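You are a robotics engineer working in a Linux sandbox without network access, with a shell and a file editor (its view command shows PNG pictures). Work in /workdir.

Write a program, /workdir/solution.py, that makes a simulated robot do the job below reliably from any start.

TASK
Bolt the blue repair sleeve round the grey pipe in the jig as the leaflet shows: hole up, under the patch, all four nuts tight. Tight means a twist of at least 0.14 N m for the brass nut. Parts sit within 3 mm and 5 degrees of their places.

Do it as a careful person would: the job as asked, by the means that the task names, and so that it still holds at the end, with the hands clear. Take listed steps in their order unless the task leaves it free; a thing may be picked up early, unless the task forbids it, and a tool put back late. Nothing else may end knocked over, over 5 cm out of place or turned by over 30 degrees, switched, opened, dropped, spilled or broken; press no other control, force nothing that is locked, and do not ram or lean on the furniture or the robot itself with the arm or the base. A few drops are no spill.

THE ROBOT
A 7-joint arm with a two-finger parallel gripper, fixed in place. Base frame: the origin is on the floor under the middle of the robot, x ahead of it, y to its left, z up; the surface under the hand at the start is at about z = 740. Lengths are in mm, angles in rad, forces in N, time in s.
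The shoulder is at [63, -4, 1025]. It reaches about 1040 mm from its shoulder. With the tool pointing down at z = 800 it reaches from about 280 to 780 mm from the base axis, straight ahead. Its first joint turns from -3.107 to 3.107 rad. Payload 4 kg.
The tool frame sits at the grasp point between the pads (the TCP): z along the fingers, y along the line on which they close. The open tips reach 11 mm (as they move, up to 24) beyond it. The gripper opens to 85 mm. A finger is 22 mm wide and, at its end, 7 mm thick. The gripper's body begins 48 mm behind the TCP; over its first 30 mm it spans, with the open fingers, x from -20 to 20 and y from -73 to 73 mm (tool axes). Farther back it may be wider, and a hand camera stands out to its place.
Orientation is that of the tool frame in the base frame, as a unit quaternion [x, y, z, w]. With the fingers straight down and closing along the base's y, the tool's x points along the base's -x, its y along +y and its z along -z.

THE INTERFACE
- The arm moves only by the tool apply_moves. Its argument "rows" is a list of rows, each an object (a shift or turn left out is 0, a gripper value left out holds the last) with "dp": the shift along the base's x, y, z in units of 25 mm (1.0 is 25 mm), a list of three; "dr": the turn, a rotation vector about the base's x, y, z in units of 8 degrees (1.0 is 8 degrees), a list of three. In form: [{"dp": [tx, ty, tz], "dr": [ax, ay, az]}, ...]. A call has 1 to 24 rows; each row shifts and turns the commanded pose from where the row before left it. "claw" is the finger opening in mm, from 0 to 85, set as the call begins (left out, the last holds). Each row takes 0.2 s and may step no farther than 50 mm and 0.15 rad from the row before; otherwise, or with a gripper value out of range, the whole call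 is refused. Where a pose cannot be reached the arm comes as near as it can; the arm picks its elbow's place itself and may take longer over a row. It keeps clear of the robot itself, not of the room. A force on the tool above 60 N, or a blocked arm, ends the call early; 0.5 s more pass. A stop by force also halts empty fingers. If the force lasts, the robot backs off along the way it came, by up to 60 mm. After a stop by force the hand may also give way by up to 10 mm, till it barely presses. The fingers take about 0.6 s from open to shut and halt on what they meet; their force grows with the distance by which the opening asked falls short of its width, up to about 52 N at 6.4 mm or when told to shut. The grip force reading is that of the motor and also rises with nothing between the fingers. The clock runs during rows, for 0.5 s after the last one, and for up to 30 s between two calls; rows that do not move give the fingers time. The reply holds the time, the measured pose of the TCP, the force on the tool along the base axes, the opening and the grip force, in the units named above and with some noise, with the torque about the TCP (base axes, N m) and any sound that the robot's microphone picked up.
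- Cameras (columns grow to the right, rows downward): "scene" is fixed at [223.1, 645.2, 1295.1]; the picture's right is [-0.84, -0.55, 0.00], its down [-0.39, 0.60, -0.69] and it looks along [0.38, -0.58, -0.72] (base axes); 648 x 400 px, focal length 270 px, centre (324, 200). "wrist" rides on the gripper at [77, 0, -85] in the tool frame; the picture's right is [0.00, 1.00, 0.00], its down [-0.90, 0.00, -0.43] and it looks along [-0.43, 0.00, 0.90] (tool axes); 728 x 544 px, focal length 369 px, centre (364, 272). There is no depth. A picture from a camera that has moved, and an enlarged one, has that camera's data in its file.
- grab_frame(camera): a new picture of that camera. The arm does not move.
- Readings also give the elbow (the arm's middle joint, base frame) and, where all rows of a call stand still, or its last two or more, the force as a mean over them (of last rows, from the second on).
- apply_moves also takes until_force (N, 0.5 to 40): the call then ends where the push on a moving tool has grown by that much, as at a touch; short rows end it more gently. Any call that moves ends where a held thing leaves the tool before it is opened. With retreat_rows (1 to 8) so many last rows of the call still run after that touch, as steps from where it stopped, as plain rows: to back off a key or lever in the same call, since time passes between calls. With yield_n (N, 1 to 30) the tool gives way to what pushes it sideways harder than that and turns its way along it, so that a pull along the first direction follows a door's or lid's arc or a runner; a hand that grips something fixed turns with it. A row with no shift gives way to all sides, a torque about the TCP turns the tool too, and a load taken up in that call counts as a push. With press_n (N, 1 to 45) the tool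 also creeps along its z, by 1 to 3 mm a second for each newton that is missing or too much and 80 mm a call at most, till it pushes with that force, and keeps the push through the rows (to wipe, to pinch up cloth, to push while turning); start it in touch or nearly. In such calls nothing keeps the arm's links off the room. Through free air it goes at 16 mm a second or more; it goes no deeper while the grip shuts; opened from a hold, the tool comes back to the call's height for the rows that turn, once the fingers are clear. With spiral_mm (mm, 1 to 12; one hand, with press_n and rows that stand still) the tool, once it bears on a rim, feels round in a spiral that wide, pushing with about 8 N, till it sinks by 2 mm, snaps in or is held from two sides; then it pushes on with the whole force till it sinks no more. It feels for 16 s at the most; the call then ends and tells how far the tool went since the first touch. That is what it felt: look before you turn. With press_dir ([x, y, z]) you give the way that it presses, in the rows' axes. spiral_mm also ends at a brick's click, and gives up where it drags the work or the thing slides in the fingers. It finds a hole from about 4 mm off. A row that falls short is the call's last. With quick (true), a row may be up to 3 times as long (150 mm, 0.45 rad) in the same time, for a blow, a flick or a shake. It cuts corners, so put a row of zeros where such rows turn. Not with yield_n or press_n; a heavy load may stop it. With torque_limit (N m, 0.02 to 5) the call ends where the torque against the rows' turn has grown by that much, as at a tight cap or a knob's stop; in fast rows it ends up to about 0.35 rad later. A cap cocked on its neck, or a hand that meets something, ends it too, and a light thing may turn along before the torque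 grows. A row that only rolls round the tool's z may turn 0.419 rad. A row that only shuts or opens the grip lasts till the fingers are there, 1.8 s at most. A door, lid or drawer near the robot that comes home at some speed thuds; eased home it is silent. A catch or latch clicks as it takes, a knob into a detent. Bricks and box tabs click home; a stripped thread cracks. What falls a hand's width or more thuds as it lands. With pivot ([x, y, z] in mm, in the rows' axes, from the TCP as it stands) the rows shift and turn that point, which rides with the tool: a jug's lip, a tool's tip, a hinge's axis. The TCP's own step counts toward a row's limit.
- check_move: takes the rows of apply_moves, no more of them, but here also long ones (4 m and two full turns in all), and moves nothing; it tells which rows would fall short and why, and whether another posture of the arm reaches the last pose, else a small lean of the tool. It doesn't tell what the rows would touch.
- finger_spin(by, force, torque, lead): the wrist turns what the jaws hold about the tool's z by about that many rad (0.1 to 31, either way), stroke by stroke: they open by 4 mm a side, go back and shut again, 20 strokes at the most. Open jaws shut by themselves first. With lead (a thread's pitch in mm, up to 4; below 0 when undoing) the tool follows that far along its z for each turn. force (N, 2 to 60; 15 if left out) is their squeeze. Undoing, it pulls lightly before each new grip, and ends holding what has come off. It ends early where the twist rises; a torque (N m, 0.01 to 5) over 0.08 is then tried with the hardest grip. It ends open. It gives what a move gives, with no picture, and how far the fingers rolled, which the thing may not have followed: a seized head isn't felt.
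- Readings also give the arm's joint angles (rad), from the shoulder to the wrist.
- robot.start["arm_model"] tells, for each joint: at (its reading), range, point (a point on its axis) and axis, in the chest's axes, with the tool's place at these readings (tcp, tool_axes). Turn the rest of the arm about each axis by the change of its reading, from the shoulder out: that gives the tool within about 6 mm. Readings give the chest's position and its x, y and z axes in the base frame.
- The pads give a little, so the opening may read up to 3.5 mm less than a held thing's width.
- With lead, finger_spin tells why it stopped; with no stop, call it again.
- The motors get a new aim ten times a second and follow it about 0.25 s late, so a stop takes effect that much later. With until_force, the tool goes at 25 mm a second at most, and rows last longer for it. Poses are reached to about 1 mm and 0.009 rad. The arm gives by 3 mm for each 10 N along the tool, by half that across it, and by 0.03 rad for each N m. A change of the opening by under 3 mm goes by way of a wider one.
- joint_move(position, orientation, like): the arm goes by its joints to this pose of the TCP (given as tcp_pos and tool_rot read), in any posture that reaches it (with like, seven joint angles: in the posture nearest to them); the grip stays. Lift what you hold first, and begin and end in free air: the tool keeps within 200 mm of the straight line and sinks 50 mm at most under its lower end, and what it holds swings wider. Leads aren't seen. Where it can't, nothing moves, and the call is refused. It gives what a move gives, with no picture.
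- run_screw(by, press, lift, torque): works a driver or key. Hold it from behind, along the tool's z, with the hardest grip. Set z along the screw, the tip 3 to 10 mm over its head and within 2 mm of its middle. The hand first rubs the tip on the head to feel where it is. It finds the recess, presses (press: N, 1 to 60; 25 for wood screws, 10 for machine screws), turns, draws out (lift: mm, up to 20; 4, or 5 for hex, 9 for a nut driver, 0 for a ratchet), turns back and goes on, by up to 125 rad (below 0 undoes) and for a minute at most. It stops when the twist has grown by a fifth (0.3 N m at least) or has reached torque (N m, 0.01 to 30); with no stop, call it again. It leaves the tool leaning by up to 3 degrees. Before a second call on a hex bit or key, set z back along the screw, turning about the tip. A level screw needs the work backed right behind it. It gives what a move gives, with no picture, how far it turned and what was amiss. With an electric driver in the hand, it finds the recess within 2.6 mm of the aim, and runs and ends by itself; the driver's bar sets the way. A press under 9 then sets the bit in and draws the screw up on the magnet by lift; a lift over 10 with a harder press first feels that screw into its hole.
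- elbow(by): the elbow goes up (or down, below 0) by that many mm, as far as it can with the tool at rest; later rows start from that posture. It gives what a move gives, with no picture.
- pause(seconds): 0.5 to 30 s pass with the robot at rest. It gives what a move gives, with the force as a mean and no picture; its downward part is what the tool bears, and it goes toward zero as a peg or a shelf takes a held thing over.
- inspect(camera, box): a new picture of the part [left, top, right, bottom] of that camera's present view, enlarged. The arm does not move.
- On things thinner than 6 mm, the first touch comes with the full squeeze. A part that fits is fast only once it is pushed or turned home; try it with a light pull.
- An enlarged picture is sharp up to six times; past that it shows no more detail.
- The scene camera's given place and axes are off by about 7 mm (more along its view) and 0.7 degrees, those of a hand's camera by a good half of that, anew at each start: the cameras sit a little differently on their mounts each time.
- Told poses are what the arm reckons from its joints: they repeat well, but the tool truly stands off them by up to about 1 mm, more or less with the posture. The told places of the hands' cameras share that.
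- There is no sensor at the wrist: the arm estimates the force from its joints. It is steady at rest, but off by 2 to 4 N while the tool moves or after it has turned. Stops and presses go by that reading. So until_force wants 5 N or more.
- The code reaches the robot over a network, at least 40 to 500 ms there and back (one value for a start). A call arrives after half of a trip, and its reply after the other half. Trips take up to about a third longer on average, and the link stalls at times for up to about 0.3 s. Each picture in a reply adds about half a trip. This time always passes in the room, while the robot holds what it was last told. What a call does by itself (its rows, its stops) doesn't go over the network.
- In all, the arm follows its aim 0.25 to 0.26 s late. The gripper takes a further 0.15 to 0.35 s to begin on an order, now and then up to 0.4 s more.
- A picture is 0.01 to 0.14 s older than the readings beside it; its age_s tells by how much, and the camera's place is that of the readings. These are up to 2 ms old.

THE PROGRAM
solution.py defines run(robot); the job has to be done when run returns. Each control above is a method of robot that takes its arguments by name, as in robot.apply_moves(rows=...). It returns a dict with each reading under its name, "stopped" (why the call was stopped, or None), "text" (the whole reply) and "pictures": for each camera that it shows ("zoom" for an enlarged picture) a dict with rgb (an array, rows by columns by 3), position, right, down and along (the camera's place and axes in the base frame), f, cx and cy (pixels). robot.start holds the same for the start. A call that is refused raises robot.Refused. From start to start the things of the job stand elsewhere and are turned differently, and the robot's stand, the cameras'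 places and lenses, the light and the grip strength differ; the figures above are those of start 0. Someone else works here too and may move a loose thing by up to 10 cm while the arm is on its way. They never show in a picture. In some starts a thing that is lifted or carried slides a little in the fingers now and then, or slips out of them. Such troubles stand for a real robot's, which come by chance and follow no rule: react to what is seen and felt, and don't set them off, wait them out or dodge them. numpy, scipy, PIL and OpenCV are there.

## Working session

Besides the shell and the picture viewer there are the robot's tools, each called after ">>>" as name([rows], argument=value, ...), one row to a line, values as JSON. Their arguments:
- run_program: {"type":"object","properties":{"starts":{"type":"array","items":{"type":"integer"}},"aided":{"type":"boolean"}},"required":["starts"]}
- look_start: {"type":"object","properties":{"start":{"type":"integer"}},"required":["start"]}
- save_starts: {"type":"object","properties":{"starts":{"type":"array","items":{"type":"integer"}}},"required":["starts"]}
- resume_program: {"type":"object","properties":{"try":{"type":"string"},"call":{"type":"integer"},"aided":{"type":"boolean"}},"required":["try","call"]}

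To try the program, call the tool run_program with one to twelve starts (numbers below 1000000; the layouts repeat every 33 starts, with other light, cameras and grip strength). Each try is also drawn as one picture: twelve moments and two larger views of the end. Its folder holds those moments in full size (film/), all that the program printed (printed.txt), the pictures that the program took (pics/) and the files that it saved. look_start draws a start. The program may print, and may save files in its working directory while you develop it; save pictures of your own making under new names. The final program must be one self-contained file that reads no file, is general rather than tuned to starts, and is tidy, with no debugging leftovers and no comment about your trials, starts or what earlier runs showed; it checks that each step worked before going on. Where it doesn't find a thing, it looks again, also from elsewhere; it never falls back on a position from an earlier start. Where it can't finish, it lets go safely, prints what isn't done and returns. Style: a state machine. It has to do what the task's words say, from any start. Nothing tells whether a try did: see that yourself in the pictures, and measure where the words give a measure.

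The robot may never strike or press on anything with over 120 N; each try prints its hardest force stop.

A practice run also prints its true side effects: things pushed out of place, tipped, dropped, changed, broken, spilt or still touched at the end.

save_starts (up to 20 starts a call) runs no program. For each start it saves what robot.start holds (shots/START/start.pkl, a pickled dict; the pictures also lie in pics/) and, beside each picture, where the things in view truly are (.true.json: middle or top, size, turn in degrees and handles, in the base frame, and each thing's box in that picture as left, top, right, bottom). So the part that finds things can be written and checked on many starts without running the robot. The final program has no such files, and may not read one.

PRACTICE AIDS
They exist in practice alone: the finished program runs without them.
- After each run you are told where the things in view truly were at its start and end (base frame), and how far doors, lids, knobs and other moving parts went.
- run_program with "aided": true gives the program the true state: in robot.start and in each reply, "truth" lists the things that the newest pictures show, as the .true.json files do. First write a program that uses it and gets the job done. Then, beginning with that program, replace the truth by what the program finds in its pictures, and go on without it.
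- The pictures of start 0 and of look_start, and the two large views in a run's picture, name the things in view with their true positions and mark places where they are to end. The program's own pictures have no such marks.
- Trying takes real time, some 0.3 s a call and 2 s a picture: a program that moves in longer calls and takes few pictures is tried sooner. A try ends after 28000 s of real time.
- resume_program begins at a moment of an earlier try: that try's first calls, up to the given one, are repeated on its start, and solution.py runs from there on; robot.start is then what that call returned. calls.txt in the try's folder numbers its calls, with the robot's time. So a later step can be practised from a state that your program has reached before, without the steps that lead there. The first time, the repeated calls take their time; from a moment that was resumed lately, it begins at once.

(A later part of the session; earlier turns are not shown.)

```bash
cd /workdir; wc -l src/*.py; cat src/c_vision.py
```

```text
  237 src/a_geometry.py
  249 src/b_parts.py
  539 src/c_vision.py
  167 src/d_arm.py
   61 src/e_grips.py
  251 src/f_bench.py
  242 src/g_hand.py
  305 src/h_job.py
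 2051 total


# ---------------------------------------------------------------- pictures

def ramp(value, zero, one):
    return np.clip((value - zero) / (one - zero), 0, 1)


def blur(image, sigma):
    return cv2.GaussianBlur(image, (0, 0), sigma)


def sample(image, pixels, border=cv2.BORDER_REPLICATE):
    """The image at a two-dimensional array of (column, row) places."""
    return np.float32(cv2.remap(image, np.float32(pixels), None, cv2.INTER_LINEAR, borderMode=border))


def grain(image, sigma, faint=6e-4):
    """The direction across edges as a double angle, of length near 1 on a clear edge and 0 elsewhere."""
    soft = blur(image, sigma)
    gx, gy = (cv2.Sobel(soft, cv2.CV_32F, *order) * sigma / 8 for order in ((1, 0), (0, 1)))
    xx, yy, xy = (gx * gx).sum(2), (gy * gy).sum(2), (gx * gy).sum(2)
    level = xx + yy
    return np.dstack([xx - yy, 2 * xy]) / (0.5 * level + 0.5 * cv2.dilate(level, np.ones((3, 3))) + faint)[..., None]


class Mount:
    """The wrist camera's place on the tool and its colour cast; all views share them, and so their calibration."""

    def __init__(self):
        self.told = self.pose = NOMINAL_MOUNT
        self.cast = np.zeros(3, np.float32)

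    def balance(self, views):
        """Takes the commonest hue in wide views for grey."""
        logs = np.vstack([view.log[::8, ::8].reshape(-1, 3) for view in views])
        self.cast += np.median(logs - logs.mean(1, keepdims=True), axis=0)


class View:
    """A picture of the wrist camera."""

    def __init__(self, picture, told_tool, opening, mount):
        self.mount = mount
        self.rgb = blur(np.asarray(picture["rgb"], np.uint8), 0.7)
        self.f = picture["f"]
        self.centre = np.array([picture["cx"], picture["cy"]]) - 0.5
        self.size = np.array(self.rgb.shape[1::-1])
        axes = Rotation.from_matrix(np.c_[picture["right"], picture["down"], picture["along"]]).as_matrix()
        self.told_camera, self.told_tool = pose(axes, picture["position"]), told_tool
        self.gripper = gripper_shape(round(opening, 1))
        self._grains = {}
        self._free = None

    @property
    def log(self):
        return cv2.LUT(self.rgb, np.log(np.arange(20, 276, dtype=np.float32))) - self.mount.cast

    @property
    def hand(self):
        return self.told_camera @ inverse(self.mount.told)

    @property
    def camera(self):
        return self.hand @ self.mount.pose

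    def pixels(self, in_camera):
        return in_camera[..., :2] / np.maximum(in_camera[..., 2:], 1.0) * self.f + self.centre

    def project(self, points):
        return self.pixels(apply(inverse(self.camera), points))

    def scale(self, point):
        """Pixels per mm at that point."""
        return self.f / max(apply(inverse(self.camera), point)[2], 30.0)

    def in_frame(self, pixels):
        return ((pixels > 3) & (pixels < self.size - 4)).all(-1)

    def past_gripper(self, pixels):
        """Which pixels lie in the picture and well clear of the gripper's outline."""
        if self._free is None or self._free[0] is not self.mount.pose:
            free = np.ones(self.rgb.shape[:2], np.uint8)
            for corners in self.gripper.corners:
                outline = self.pixels(apply(inverse(self.mount.pose), corners))
                cv2.fillConvexPoly(free, cv2.convexHull(outline.round().astype(np.int32)), 0)
            slack = 41 if self.mount.pose is self.mount.told else 7
            self._free = (self.mount.pose, cv2.erode(free, np.ones((slack, slack), np.uint8)))
        at = np.clip(pixels.round().astype(int), 0, self.size - 1)
        return self.in_frame(pixels) & (self._free[1][at[..., 1], at[..., 0]] > 0)

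    def grain(self, pixels, slack):
        """The edge directions at the pixels, gathered from about `slack` pixels round them."""
        level = int(np.clip(round(np.log2(max(slack, 1.0))), 0, 4))
        if level not in self._grains:
            edges = grain(self.log, 0.8 + 0.2 * level, 3e-4)
            self._grains[level] = np.uint8(128.5 + 127 * blur(edges, 0.6 * 2 ** level))
        return (sample(self._grains[level], pixels) - 128) / 127

    def edge_offsets(self, pixels, normals, reach):
        """For each pixel, the way along its normal to the likeliest edge, and whether there is one."""
        step = max(1.0, reach / 12)
        count = int(np.ceil(reach / step)) + 2
        ways = np.arange(-count, count + 1) * step
        lines = pixels[:, None] + normals[:, None] * ways[None, :, None]
        beside = normals[:, None, ::-1] * [-1, 1]
        profile = sum(sample(self.rgb, lines + k * beside) for k in (-1.5, 0, 1.5)) / 3
        slope = np.linalg.norm(profile[:, 2:] - profile[:, :-2], axis=2) / 2
        slope *= 140 / (profile.mean((1, 2))[:, None] + 30)
        before, here, after = slope[:, :-2], slope[:, 1:-1], slope[:, 2:]
        peak = (here > before) & (here >= after) & (here > 3.5)
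        way = ways[2:-2] + step * np.where(peak, 0.5 * (before - after) / (before - 2 * here + after - 1e-6), 0)
        merit = peak * np.sqrt(np.minimum(here, 40)) * np.exp(-2 * (way / reach) ** 2)
        best = merit.argmax(1)[:, None]
        return np.take_along_axis(way, best, 1)[:, 0], merit.max(1) > 0


# ---------------------------------------------------------------- fitting shapes to pictures

def visible_edges(view, shape, seen, others):
    """The edge rows of a shape at pose `seen` in the camera's frame that nothing hides, with pixels and normals."""
    eye = inverse(seen)[:3, 3]
    rows = shape.seen_from(eye)
    pixels = view.pixels(apply(seen, rows[:, :3]))
    rows = rows[view.in_frame(pixels) if shape is view.gripper else view.past_gripper(pixels)]
    rows = rows[shape.sight(eye, rows[:, :3]) == 1]
    if shape.relief < 1:
        rows[shape.sight(eye, 2 * rows[:, :3] - eye) < 1, 6] *= shape.relief
    for other, place in others:
        into = inverse(place) @ view.camera
        rows = rows[other.sight(into[:3, 3], apply(into @ seen, rows[:, :3])) == 1]
    pixels = view.pixels(apply(seen, rows[:, :3]))
    tangents = view.pixels(apply(seen, rows[:, :3] + 0.1 * rows[:, 3:6])) - pixels
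    return rows, pixels, unit(tangents[:, ::-1] * [-1, 1])


def adjust(terms, spread, reaches):
    """Robust least squares on edge distances.

    A term is (view, shape, others, seen), where seen(x) is the shape's pose in the camera's frame.
    `spread` is the prior spread of each unknown, `reaches` how far to seek edges in each round, in mm.
    """
    spread = np.maximum(spread, 1e-6)
    x = np.zeros(len(spread))
    for reach in reaches:
        errors, slopes, weights = [], [], []
        for view, shape, others, seen in terms:
            rows, pixels, normals = visible_edges(view, shape, seen(x), others)
            if len(rows) < 5:
                continue
            span = max(2.5, reach * view.f / np.median(apply(seen(x), rows[:, :3])[:, 2]))
            way, found = view.edge_offsets(pixels, normals, span)
            noise = max(0.4, 0.2 * span)
            moved = [view.pixels(apply(seen(x + dx), rows[:, :3])) - pixels for dx in 1e-4 * np.eye(len(x))]
            slopes.append(np.sum(np.array(moved) * normals, 2).T / (1e-4 * noise))
            errors.append(-way / noise)
            weights.append(found * rows[:, 6] ** 2)
        if not errors:
            break
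        error, slope, weight = np.concatenate(errors), np.vstack(slopes), np.concatenate(weights)
        dx = np.zeros(len(x))
        for _ in range(8):
            weighted = slope.T * (0.3 * weight / (1 + (error + slope @ dx) ** 2) ** 1.5)
            dx = -np.linalg.solve(weighted @ slope + np.diag(spread ** -2), weighted @ error + x / spread ** 2)
        x += dx
    return x


def agreement(shape, places, views, others=(), slack=0.0):
    """How well the pictures' edges follow the shape at each of some nearby poses, from 0 to about 1."""
    places = np.asarray(places)
    total, weight = np.zeros(len(places)), 0.0
    for view in views:
        seen = inverse(view.camera) @ places
        rows = visible_edges(view, shape, seen[0], others)[0]
        stride = 1 + len(rows) * len(places) // 60000
        rows = rows[::stride]
        if len(rows):
            points = apply_each(seen, rows[:, :3])
            pixels = view.pixels(points)
            t = unit(view.pixels(points + 0.1 * rows[:, 3:6] @ seen[:, :3, :3].transpose(0, 2, 1)) - pixels)
            found = view.grain(pixels, slack * view.scale(places[0, :3, 3]))
            match = found[..., 0] * (t[..., 1] ** 2 - t[..., 0] ** 2) - found[..., 1] * 2 * t[..., 0] * t[..., 1]
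            total += stride * (match * view.in_frame(pixels)) @ rows[:, 6]
            weight += stride * rows[:, 6].sum()
    return total / max(weight, 0.15 * shape.edges[:, 6].sum())


def in_frame_of(frame, place):
    """A function from six small numbers to `place` shifted and turned by them in the axes of `frame`, or its own."""
    frame = place if frame is None else frame
    local = inverse(frame) @ place
    return lambda six: frame @ nudge(six) @ local


def intrusion(shape, places, others):
    """How much is taken off the score of each pose for reaching into other things."""
    points = apply_each(places, shape.sketch)
    depths = np.zeros(points.shape[:2])
    for other, there in others:
        local = apply(inverse(there), points)
        near = (np.abs(local - other.bounds[0]) < other.bounds[1]).all(2)
        depths[near] = np.maximum(depths[near], -other.gap(local[near]))
    return 0.03 * np.maximum(depths.max(1) - 2, 0)


def home_in(shape, place, views, spread, others=(), frame=None, rounds=5):
    """A coarse search within `spread` of a pose: round by round, new trial poses are bred from the best."""
    random, moved = np.random.default_rng(0), in_frame_of(frame, place)
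    size = np.abs(shape.edges[:, :2]).max()
    slack = min(0.25 * max(*spread[:3], size * max(spread[3:])), 0.12 * size, 2.0)
    trials = np.vstack([np.zeros(6), random.uniform(-1, 1, (80 * rounds, 6))])
    for k in range(rounds):
        places = moved(trials * spread)
        scores = agreement(shape, [place, *places], views, others, slack * 0.3 ** (k / rounds))[1:]
        best = trials[np.argsort(intrusion(shape, places, others) - scores)[:4 * rounds]]
        a, b, c = best[random.integers(len(best), size=(3, 150))]
        trials = np.vstack([best, np.clip(a + 0.5 * (b - c) + random.normal(0, 0.1 * 0.8 ** k, a.shape), -1.2, 1.2)])
    return moved(best[0] * spread)


def score_of(found):
    return found[0]


def fit(shape, place, views, spread, others=(), frame=None, reaches=(2.0, 1.2, 0.7, 0.5)):
    """The agreement and the pose, near `place`, that suit the pictures best."""
    moved = in_frame_of(frame, place)
    terms = [(view, shape, others, lambda x, into=inverse(view.camera): into @ moved(x)) for view in views]
    place = moved(adjust(terms, spread, reaches))
    return float(agreement(shape, [place], views, others)[0]), place


def recognise(shape, guess, views, spread, others=(), frame=None, rounds=5):
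    """The score and the pose of a shape that lies within `spread` of a guess."""
    starts = (guess, home_in(shape, guess, views, spread, others, frame, rounds))
    fits = [fit(shape, start, views, np.divide(spread, 3), others, frame) for start in starts]
    return max(((score - intrusion(shape, place[None], others)[0], place) for score, place in fits), key=score_of)


def leeway(shape, across, up=0.15, tilt=0.0):
    """The spread of a pose whose points may lie that many mm off: across, up, and by tilting."""
    length, width = np.abs(shape.wire[:, :2]).max(0)
    return np.array([across, across, up, tilt / width, tilt / length, across / max(length, width)])


def locate(shape, guess, views, others, across, up):
    """The score and the pose of a thing that most likely lies level, but may lean on something."""
    level = recognise(shape, flat(*guess[:3, 3], yaw_of(guess)), views, leeway(shape, across, up), others)
    leaning = recognise(shape, guess, views, leeway(shape, across, up, up), others, rounds=10)
    return leaning if leaning[0] > level[0] + 0.03 else level


def calibrate(jig, views):
    """Sets the camera's place on the tool from views of the jig and the fingers; gives the jig's pose."""
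    mount = views[0].mount
    fingers = views[0].gripper
    moved = home_in(fingers, views[0].hand, views[:1], (10, 10, 20, 0, 0, 0), frame=views[0].camera, rounds=10)
    mount.pose = inverse(moved) @ views[0].camera
    jig = home_in(SHAPES["jig"], jig, views, (10, 10, 4, 0, 0, 0.03))
    start, terms = mount.pose, []
    for k, view in enumerate(views):
        def jig_seen(x, k=k, hand=view.hand):
            camera = shift(*x[10 + 3 * k:13 + 3 * k]) @ hand @ nudge(x[:6]) @ start
            return inverse(camera) @ jig @ flat(*x[6:10])
        terms.append((view, SHAPES["jig"], (), jig_seen))
        terms.append((view, view.gripper, (), lambda x: inverse(nudge(x[:6]) @ start)))
    spread = [2, 2, 2, 0.02, 0.02, 0.02, 5, 5, 5, 0.03] + [0.05] * 3 * len(views)
    x = adjust(terms, np.array(spread), (4, 3, 2, 1.5, 1, 0.7, 0.5, 0.5))
    mount.pose = nudge(x[:6]) @ start
    return jig @ flat(*x[6:10])


# ---------------------------------------------------------------- finding things on the bench

def colours(log):
    """How much each pixel of a log picture looks like each material."""
    warm = log[..., 0] - log[..., 2] + 0.04
    green = log[..., 1] - (log[..., 0] + log[..., 2]) / 2
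    light = log.mean(-1)
    around = blur(cv2.dilate(blur(light, 2), np.ones((21, 21))), 5)
    grey = ramp(np.abs(warm + 0.05), 0.36, 0.22) * ramp(np.abs(green), 0.15, 0.08)
    return {"wood": ramp(warm, 0.22, 0.4) * ramp(green, -0.15, -0.05),
            "blue": ramp(warm, -0.28, -0.55) * ramp(green, -0.3, -0.18),
            "red": ramp(warm, 0.3, 0.6) * ramp(green, -0.12, -0.25),
            "black": grey * ramp(around - light, 0.4, 0.8) * ramp(light, 4.9, 4.5),
            "grey": grey}


def bareness(log):
    """How much each pixel looks like bare bench."""
    return np.minimum(1 - np.linalg.norm(grain(log, 1.0), axis=2), colours(log)["grey"])


class Chart:
    """Views laid flat on a level plane over the bench; rows run along x and columns along y."""
    CELL = 2.0

    def __init__(self, views, height, spots, margin):
        low, high = np.min(spots, axis=0) - margin, np.max(spots, axis=0) + margin
        ticks = [np.arange(low[k], high[k], self.CELL, dtype=np.float32) for k in (0, 1)]
        self.points = np.dstack(np.meshgrid(*ticks, np.float32(height), indexing="ij"))
        self.layers = []
        for view in views:
            pixels = view.project(self.points)
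            steep = ramp(unit(view.camera[:3, 3] - self.points)[..., 2], 0.5, 1.0) ** 2
            soft = blur(view.log, max(0.3, 0.35 * self.CELL * view.f / (view.camera[2, 3] - height)))
            self.layers.append(np.float16(np.dstack([sample(soft, pixels), steep * view.past_gripper(pixels)])))

    def mean(self, measure):
        total, weights = 0.0, 0.01
        for layer in map(np.float32, self.layers):
            total += np.atleast_3d(measure(layer[..., :3])) * layer[..., 3:]
            weights += layer[..., 3:]
        return np.float32(np.squeeze(total / weights))

    def under(self, image, length, width, yaw):
        """The mean of the image under a turned rectangle round each cell."""
        count = int(np.hypot(length, width) / 2 / self.CELL) + 1
        x, y = np.mgrid[-count:count + 1, -count:count + 1] * self.CELL
        kernel = (ramp(length / 2 - np.abs(x * np.cos(yaw) + y * np.sin(yaw)), -1, 1)
                  * ramp(width / 2 - np.abs(y * np.cos(yaw) - x * np.sin(yaw)), -1, 1))
        return cv2.filter2D(image, -1, (kernel / kernel.sum()).astype(np.float32), borderType=cv2.BORDER_CONSTANT)

    def peaks(self, merit, yaws, count, apart):
        """The (x, y, yaw) at which the images merit(yaw) are highest, no two alike."""
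        merits, found = np.array([np.uint8(255 * np.clip(merit(yaw), 0, 1)) for yaw in yaws]), []
        for _ in range(count):
            k, i, j = np.unravel_index(merits.argmax(), merits.shape)
            if merits[k, i, j] < 8:
                break
            found.append((*self.points[i, j, :2], yaws[k]))
            local = apply(inverse(flat(*self.points[i, j], yaws[k])), self.points)
            near = (np.abs(local[..., 0]) < apart[0]) & (np.abs(local[..., 1]) < apart[1])
            merits[np.abs(wrap(yaws - yaws[k], np.pi))[:, None, None] < apart[2] * near] = 0
        return found

    def blobs(self, colour, length, width, slot, count):
        """Where a rectangle of that colour stands out, with a slot of another colour down its middle."""
        image = self.mean(lambda log: colours(log)[colour])
        face, grown = length * (width - slot), (length + 16) * (width + 16)

        def merit(yaw):
            whole, middle = (length * size * self.under(image, length, size, yaw) for size in (width, slot))
            inside = whole - middle
            border = grown * self.under(image, length + 16, width + 16, yaw) - inside
            return inside / face - border / (grown - face)

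        return self.peaks(merit, np.arange(0, 180, 7.5) * DEG, count, (length / 2, width / 2, 28 * DEG))

    def heaps(self, colour, size, count):
        """Where there is much of that colour, in whatever shape."""
        image = blur(self.mean(lambda log: colours(log)[colour]), size / 4 / self.CELL)
        return self.peaks(lambda yaw: image, np.zeros(1), count, (size, size, np.pi))

    def bars(self, length, width, count):
        """Where a grey band is shaded along its whole length, as a round bar is."""
        grey = self.mean(lambda log: colours(log)["grey"] - colours(log)["black"])
        edges = self.mean(lambda log: grain(log, 0.7))

        def merit(yaw):
            shaded = self.under(edges @ np.float32([np.cos(2 * yaw), -np.sin(2 * yaw)]), length, width + 6, yaw)
            return shaded * ramp(self.under(grey, length, width - 8, yaw), 0.55, 0.9)

        return self.peaks(merit, np.arange(0, 180, 3.0) * DEG, count, (length / 3, width / 2, 20 * DEG))


# The coloured face of a thing: its size, a slot down its middle, and its height over the thing's origin.
Face = namedtuple("Face", "colour length width slot height")
FACES = {"jig": Face("wood", 235, 100, 0, 10), "peg board": Face("wood", 164, 76, 0, 14),
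         "pipe rest": Face("wood", 140, 42, 0, 10), "wrench": Face("red", 96, 16, 0, 118),
         "lower shell": Face("blue", 60, 83, 32, 22), "upper shell": Face("blue", 60, 83, 0, 14),
         "pipe": Face("grey", 200, 27, 0, 8), "patch": Face("black", 56, 33, 0, 10)}

# How a fallen part may have come to rest: its roll, its pitch, and the span and the step of its yaws, in degrees.
SHELL_STANCES = [(0, 0, 180, 10), (30, 0, 360, 10), (95, 0, 360, 10), (180, 0, 180, 10), (0, 90, 360, 10)]
STANCES = {"washer": [(0, 0, 1, 1), (35, 0, 360, 45), (70, 0, 360, 30)],
           "nut": [(0, 0, 60, 20), (90, 0, 180, 20), (38, 0, 360, 40), (0, 38, 360, 40)],
           "patch": [(0, 0, 180, 10), (50, 0, 360, 10), (110, 0, 360, 10), (168, 0, 360, 10), (0, 90, 360, 15)],
           "lower shell": SHELL_STANCES, "upper shell": SHELL_STANCES}


def best_views(shape, place, views, count):
    """The views that show most of a shape."""
    points, middle = apply(place, shape.edges[::5, :3]), place[:3, 3]
    shares = np.array([view.past_gripper(view.project(points)).mean() for view in views])
    merits = shares ** 2 * [view.scale(middle) * unit(view.camera[:3, 3] - middle)[2] ** 2 for view in views]
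    return [views[k] for k in np.argsort(-merits)[:count] if shares[k] > 0.3]


def paint(face, place, views):
    """How well a face has the right colour, from 0 to 1."""
    middle = apply(place, face.height * Z)
    chart = Chart(views, middle[2], [middle], face.length / 2 + 40)
    x, y, _ = np.abs(apply(inverse(flat(*middle, yaw_of(place))), chart.points)).transpose(2, 0, 1)
    inside = (x < face.length / 2 - 3) & (y < face.width / 2 - 4) & (y >= 0.6 * face.slot)
    return ramp(chart.mean(lambda log: colours(log)[face.colour])[inside].mean(), 0.1, 0.55)


def credit(kind, found, views, others):
    """Marks down a patch that would be buried, and a small part that would fit aside too or is blue like a bare boss.

    Some blue is allowed for a leaning part, which mirrors the sleeve.
    """
    (score, place), blue = found, []
    if kind == "patch":
        shown = [sight(view.camera[:3, 3], apply(place, SHAPES[kind].sketch), others) == 1 for view in views]
        score *= ramp(np.mean(shown), 0.15, 0.5)
    if kind in FACES:
        return score, place
    ring = np.array([apply(turn(yaw * DEG * Z), 6.5 * X) for yaw in range(0, 360, 5)])
    for view in views:
        pixels = view.project(apply(place, ring))
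        seen = view.past_gripper(pixels) & (sight(view.camera[:3, 3], apply(place, ring), others) == 1)
        blue += list(sample(view.log, pixels[None])[0, seen] @ [-1, 0, 1] + 0.36 * place[2, 2] ** 2)
    aside = agreement(SHAPES[kind], [place, *(shift(*way) @ place for way in ring)], views, others)[1:]
    return (score - max(aside.max() - 0.25, 0)) * ramp(np.median(blue or 1), 0.71, 0.53), place


def detect_upright(kind, guess, views, others):
    """The score and the pose of a large thing that stands near a guess; the pipe may lie on something."""
    shape, spread = SHAPES[kind], leeway(SHAPES[kind], 13)
    if kind == "pipe":
        guess = home_in(shape, raised(guess, 9), views, (0, 12, 16, 0, 0.15, 0.06), others, rounds=10)
        guess, spread = home_in(shape, guess, views, (70, 0, 0, 0, 0, 0), others, rounds=2), (4, 8, 8, 0, 0.08, 0.04)
    found = recognise(shape, guess, views, spread, others, rounds=10 if kind == "pipe" else 5)
    score, place = credit(kind, found, views, others)
    return score * paint(FACES[kind], place, views), place


def detect_tumbled(kind, guess, views, others):
    """The same for a part at any tilt: trial poses are shaken till they fill the areas of its colour."""
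    def merit(places):
        points, filled = apply_each(places, shape.sketch), 0
        for view, mask in zip(views, masks):
            pixels = view.project(points)
            spans = np.linalg.svd(pixels - pixels.mean(1, keepdims=True), compute_uv=False) / view.f
            filled += spans.prod(1) ** 0.5 * (sample(mask, pixels, cv2.BORDER_CONSTANT).mean(1) - 0.4)
        return filled / (1 + 3 * intrusion(shape, places, others))

    shape, face, random, masks = SHAPES[kind], FACES[kind], np.random.default_rng(0), []
    for view in views:
        zoom = 0.5 / view.scale(guess[:3, 3])
        small = colours(cv2.resize(view.log, None, fx=zoom, fy=zoom, interpolation=cv2.INTER_AREA))[face.colour]
        small = cv2.morphologyEx(small, cv2.MORPH_CLOSE, np.ones((face.slot // 2 + 1,) * 2))
        masks.append(cv2.resize(small, None, fx=1 / zoom, fy=1 / zoom) ** 0.5)
    middle = shift(*shape.bounds[0])
    places, merits = raised(guess, 10) @ middle @ nudge(random.normal(0, 6, (400, 6))) @ inverse(middle), -np.inf
    for size in np.geomspace(1, 0.1, 100):
        trials = places @ middle @ nudge(random.normal(0, size, (400, 6)) * np.repeat([5, 0.3], 3)) @ inverse(middle)
        new = merit(trials)
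        places, merits = np.where((new > merits)[:, None, None], trials, places), np.maximum(new, merits)
    best = sorted(places[merits > max(np.median(merits), 0)], key=lambda it: -agreement(shape, [it], views, others, 1))
    found = [recognise(shape, place, views, leeway(shape, 4, 4, 4), others, rounds=8) for place in best[:5]]
    return max([(0.0, guess)] + [credit(kind, it, views, others) for it in found], key=score_of)


def detect_large(kind, views, level, spots, margin, others):
    """Yields the score and the pose for each likely place of a thing that shows by its colour or its shading."""
    face, height = FACES[kind], level + standing(kind)
    chart = Chart(views, height + face.height, spots, margin + face.length / 2)
    peaks = chart.bars(face.length, face.width, 12) if kind == "pipe" else chart.blobs(*face[:4], 8)
    heaps = peaks[:3] + chart.heaps(face.colour, face.length, 3) if kind in STANCES else []
    for detector, (x, y, yaw) in [*product([detect_upright], peaks), *product([detect_tumbled], heaps)]:
        guess = flat(x, y, height, yaw)
        near = best_views(SHAPES[kind], guess, views, 4)
        score, place = detector(kind, guess, near, others) if near else (0.0, guess)
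        yield score, place
        if score > 0.5:
            return


def detect_fallen(kind, views, level, spots, margin, others):
    """The same for a part that is tried in every stance, all over the tops of the other things."""
    shape, guesses = SHAPES[kind], []
    stances = [turn(yaw * DEG * Z) @ resting(kind, (roll * DEG, pitch * DEG, 0))
               for roll, pitch, span, step in STANCES[kind] for yaw in range(0, span, step)]
    tile = np.array(list(product(np.arange(-14, 15, 2), np.arange(-14, 15, 2), [level])))
    taken = [place[:2, 3] for other, place in others if other is shape]
    low, high = np.min(spots, axis=0) - margin, np.max(spots, axis=0) + margin
    for x, y in product(*(np.arange(low[k] + 15, high[k] + 14, 30) for k in (0, 1))):
        eye, points = np.array([x, y, level + 2000]), tile + [x, y, 0]
        tops = eye + (points - eye) * sight(eye, points, others)[:, None]
        middle = shift(x, y, np.median(tops[:, 2]))
        wedged = cv2.dilate(tops[:, 2].reshape(15, 15), np.ones((7, 7))).ravel() - 7
        tops = np.vstack([tops, np.c_[tops[:, :2], wedged][wedged > tops[:, 2] + 3]])
        tops = [shift(*top) for top in tops if all(np.linalg.norm(top[:2] - spot) > 8 for spot in taken)]
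        near = best_views(shape, middle, views, 3)
        for stance in stances:
            places = np.array([middle, *tops]) @ stance
            scores = agreement(shape, places, near, (), 1.5 if kind in FACES else 0.9)[1:]
            guesses.append((scores.max() - 0.8 * np.percentile(scores, 95), places[1 + scores.argmax()]))
    tried = []
    for _, guess in sorted(guesses, key=score_of, reverse=True):
        if len(tried) < 0.4 * margin and sum(sideways(guess, other) < 8 for other in tried) < 3:
            tried.append(guess)
            near = best_views(shape, guess, views, 3)
            score, place = recognise(shape, guess, near, leeway(shape, 4, 4, 4), others, rounds=8)
            if all(np.linalg.norm(place[:2, 3] - spot) > 6 for spot in taken):
                yield credit(kind, (score, place), near, others)


def unrolled(pipe, view, others, xs, rolls):
    """The log picture of the pipe's wall laid flat, a row for each roll, and how well each point of it is seen."""
    x, roll = np.meshgrid(xs, rolls)
    outward = np.dstack([0 * x, -np.sin(roll), np.cos(roll)])
    points = apply(pipe, x[..., None] * X + PIPE_RADIUS * outward)
    eye, pixels = view.camera[:3, 3], view.project(points)
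    weight = ramp(np.sum(unit(eye - points) * (outward @ pipe[:3, :3].T), 2), 0.35, 0.45) * view.past_gripper(pixels)
    return sample(view.log, pixels), weight * (sight(eye, points.mean(1), others) == 1)[:, None]


def hole_roll(pipe, view, others):
    """The turn about the pipe's x from its z to the yellow ring round the hole; None if no ring shows."""
    step = 0.2
    rolls = np.linspace(-np.pi, np.pi, round(2 * np.pi * PIPE_RADIUS / step), endpoint=False)
    log, weight = unrolled(pipe, view, others, np.arange(-80, 81) * step, rolls)
    yellow = log[..., :2].mean(2) - log[..., 2]
    image = weight * ramp(yellow - np.percentile(yellow, 20, axis=1, keepdims=True), 0.1, 0.35)
    around, along = np.mgrid[-70:71, -60:61] * step
    off_ring = np.abs(np.hypot(PIPE_RADIUS * np.sin(around / PIPE_RADIUS), along) - RING_RADIUS)
    on, beside = ramp(off_ring, 1.0, 0.2), ramp(np.abs(off_ring - 2.2), 1.0, 0.2)
    image = np.pad(image, ((70, 70), (0, 0)), mode="wrap")
    match = cv2.filter2D(image, -1, on / on.sum() - beside / beside.sum())[70:-70, 60:-60].max(1)
    return rolls[match.argmax()] if match.max() > 0.15 else None


def seam_roll(stretches):
    """The same, if it is small, for the seam: a streaky strip through the hole, seen on stretches beside the sleeve."""
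    rolls, middles, match = np.arange(-40, 40.1, 0.5), np.arange(-12, 12.1, 0.5), 0
    apart = np.abs(middles[:, None] - rolls)
    strips = [(apart <= half, (apart > half) & (apart <= half + 8)) for half in (13, 16)]
    for stretch in stretches:
        log, _ = unrolled(*stretch, np.arange(-6, 6, 0.25), rolls * DEG)
        soft = cv2.GaussianBlur(log.mean(2), (0, 0), 4, sigmaY=1.5)
        streaks = np.abs(np.gradient(np.gradient(soft, axis=0), axis=0)) ** 0.5 + 1e-6
        streaks = np.mean(streaks / streaks.mean(0), axis=1)
        match += np.max([on @ streaks / on.sum(1) - beside @ streaks / beside.sum(1) for on, beside in strips], axis=0)
    return middles[match.argmax()] * DEG if match.max() > 0.25 * len(stretches) else None
```

```bash
cd /workdir; cat dev/t_wide.py; cat dev/t_tum.py; cat dev/t_fall.py; cat dev/replay.py; cat dev/ed.py
```

```text
# wide searches of recorded runs, redone offline
from replay import *
import re
for d in sys.argv[1:]:
    L=open(f'/workdir/runs/{d}/log.txt').read().split('\n'); seen=set()
    for i,l in enumerate(L):
        m=re.match(r'DETECT (patch|lower shell|upper shell) ',l)
        ns=[int(x.split()[0][1:]) for x in L[:i] if re.match(r'\s+#\d+ (inspect|grab)',x)][-3:]
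        if m and ns[-1]>70 and 'inspect' in [x for x in L[:i] if x.startswith('  #')][-1]:
            name=m.group(1); key=name+l.split('truth')[-1][:18]
            if key in seen: continue
            seen.add(key); r,job,b=replay(d,ns[0]); vs=[r.view(n) for n in ns]; b.places.pop(name,None)
            spots=[p[:2,3] for p in b.missing.get(name,[])] or [vs[1].hand[:2,3]]; t=time.time()
            f=sorted(detect_large(name,vs,b.level,spots,130,b.around(name)),key=score_of)[::-1]
            tr=[t for v in vs for t in v.truth if NAMES.get(t['name'])==name][:1]
            print(d[-3:],ns[-1],name,l.split(']')[0].split('[')[1][:10],'->',*[f'{s:.2f} d={np.linalg.norm(apply(P,SHAPES[name].bounds[0])-tr[0]["centre"]):.0f} t{angle_between(P[:3,2],Z)/DEG:.0f};' for s,P in f[:3] if tr],[x['tilt'] for x in tr],round(time.time()-t),'s',flush=True)
from tools import *
ims=[]
for d in sys.argv[1:]:
    r=Run(d); places=r.state['places']; level=r.state['level']
    for ns,name,T,sc in r.state["fits"][:int(os.environ.get("N",999))]:
        if len(ns)==3 and name in('patch','lower shell','upper shell') and (sc<CLEAR or T[2,2]<.95):
            vs=[r.view(n) for n in ns]
            pl=[x for x in r.state['notes'] if x[1]<=ns[0]][-1][2]['places'] or places
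            others=[(BENCH,shift(z=level))]+[(shape_of(k),p) for k,p in pl.items() if k not in(name,'backdrop') and distance(p,T)<220]
            tr=[t for v in vs for t in v.truth if NAMES.get(t['name'])==name][:1]
            t=time.time(); f=[detect_tumbled(name,T,vs,others)]; s,P=max(f,key=score_of)
            print(d,ns[-1],name,round(sc,2),np.array([x[0] for x in f]),apply(P,SHAPES[name].bounds[0]).round(),round(angle_between(P[:3,2],Z)/DEG),[(x['centre'],x['tilt']) for x in tr],round(time.time()-t,1),flush=True)
from t_plan import *
rng=np.random.default_rng(1)
def chain(job,n):
    b=job.bench; out=''; t=time.time()
    for k in range(5):
        p=job.spinning(n,turned(raised(job.seat(n),THREAD),15)) if n in NUTS else job.seating(n)
        if p: return out+f'seat({desc(p)} t{angle_between(p[1][:3,2],Z)/DEG:.0f}) {time.time()-t:.0f}s'
        p=job.parking(n)
        if not p:
            b.travel=lambda *a:0; job.hand.let_go=lambda:0; F=[]; job.arm.feel=lambda T,f:F.append(T); job.arm.move=lambda *a,**k:0
            if not job.hand.rake(n): return out+f'STUCK {time.time()-t:.0f}s'
            w=b.missing[n][::-1]; out+=f'[rake {(w[1]-w[0])[:2,3].round()} off {sideways(F[0],w[0]):.0f}] '; b.note(n,w[1]); continue
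        tilt=angle_between(upright(n,p[1])[:3,2],Z)/DEG
        out+=f'[w{p[0].width} pick{angle_between((b.places[n]@p[0].hold)[:3,2],-Z)/DEG:.0f} put{angle_between((p[1]@p[0].hold)[:3,2],-Z)/DEG:.0f} tilt{tilt:.0f} fall{lowest([(shape_of(n),p[1])])-740:.0f} {p[1][0,3]:.0f},{p[1][1,3]:.0f}] '
        b.note(n,flat(*p[1][:2,3],740+standing(n),yaw_of(p[1])) if tilt<40 and n!='pipe' else p[1])
    return out+'LOOP'
def drop(b,n,x,y,tip,yaw):
    T=flat(x,y,820,yaw)@resting(n,np.array(tip)*DEG); oth=b.around(n)
    while clearance([(shape_of(n),raised(T,-.5))],oth,1)>=0: T=raised(T,-.5)
    return T
if __name__=='__main__':
  for s in map(int,sys.argv[2:]):
    job,b=world(s); P0=dict(b.places); J=b.places['jig'][:3,3]
    for n in PARTS:
        if 'L' in sys.argv[1]:
          for tip in {'lower shell':[(180,0,0)],'pipe':[0],'patch':[(168,0,0)]*2,'upper shell':[(180,0,0)]}[n]:
            if n=='pipe': b.note(n,flat(J[0]+155,J[1]+40,753.4,1.63))
            else: b.note(n,drop(b,n,*P0[n][:2,3],tip,rng.uniform(0,6)))
            print(s,n,b.places[n][:2,3],chain(job,n),flush=True)
        b.note(n,job.seat(n))
    if 'S' in sys.argv[1]:
      for n,tip in [('washer 1',(0,0,0)),('nut 1',(0,0,0)),('nut 1',(90,0,0))]:
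        P=P0[n]; b.pegged.pop(n,None)
        for what,T in [('flange',flat(J[0]-39,J[1]+5,750,rng.uniform(0,6))@resting(n,np.array(tip)*DEG)),('bypipe',drop(b,n,J[0]-24,J[1]+47,tip,1)),('underpipe',flat(J[0]-14,J[1]+57,750,1)@resting(n,np.array(tip)*DEG)),('pegs',drop(b,n,*apply(P0['peg board'],(-5,8,0))[:2],tip,2)),('bosses',drop(b,n,J[0]-31,J[1],tip,0)),('edge',flat(J[0]-57,J[1]+70,740,np.pi/2)@resting(n,np.array([tip[0] or (-40 if n in WASHERS else 0),0,0])*DEG)),('top',drop(b,n,J[0]-12,J[1]+14,(tip[0],-30,0),0))]:
            b.note(n,T); print(s,n,tip[0],what,round(T[2,3]),chain(job,n),flush=True)
        b.note(n,P if n in NUTS else job.seat(n))
from tools import *
class R: Refused=KeyError
def replay(d,n):
    """job in the state of the last snapshot before call n"""
    r=Run(d); rb=R(); rb.start=pickle.load(open('/workdir/shots/0/start.pkl','rb')); rb.start.update({k:v for k,v in r.start.items() if k in('arm_model','chest position')}); job=Job(rb); b=job.bench
    tag,k,bs,ar,job.untried=[x for x in r.state['notes'] if x[1]<n][-1]
    b.__dict__.update(bs); job.arm.aim=ar['aim']; job.arm.mount=r.mount
    job.arm.reading=[c[2] for c in r.calls[:k] if 'joint angles' in c[2]][-1]
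    for ns,name,T,sc in r.state['fits']:
        if k<ns[-1]<=n and sc>.42 and name!='stud': b.note(name,T)
    b.chart=Chart.__new__(Chart); b.chart.__dict__=pickle.load(open(r.d+'/chart.pkl','rb'))
    return r,job,b
def edit(f,*pairs):
    p='/workdir/src/'+f; s=open(p).read()
    for a,b in zip(pairs[::2],pairs[1::2]):
        if isinstance(a,tuple):
            i=s.index(a[0]); j=s.index(a[1],i) if a[1] else len(s); s=s[:i]+b+s[j:]
        else:
            assert s.count(a)==1,(s.count(a),a); s=s.replace(a,b)
    open(p,'w').write(s)
```

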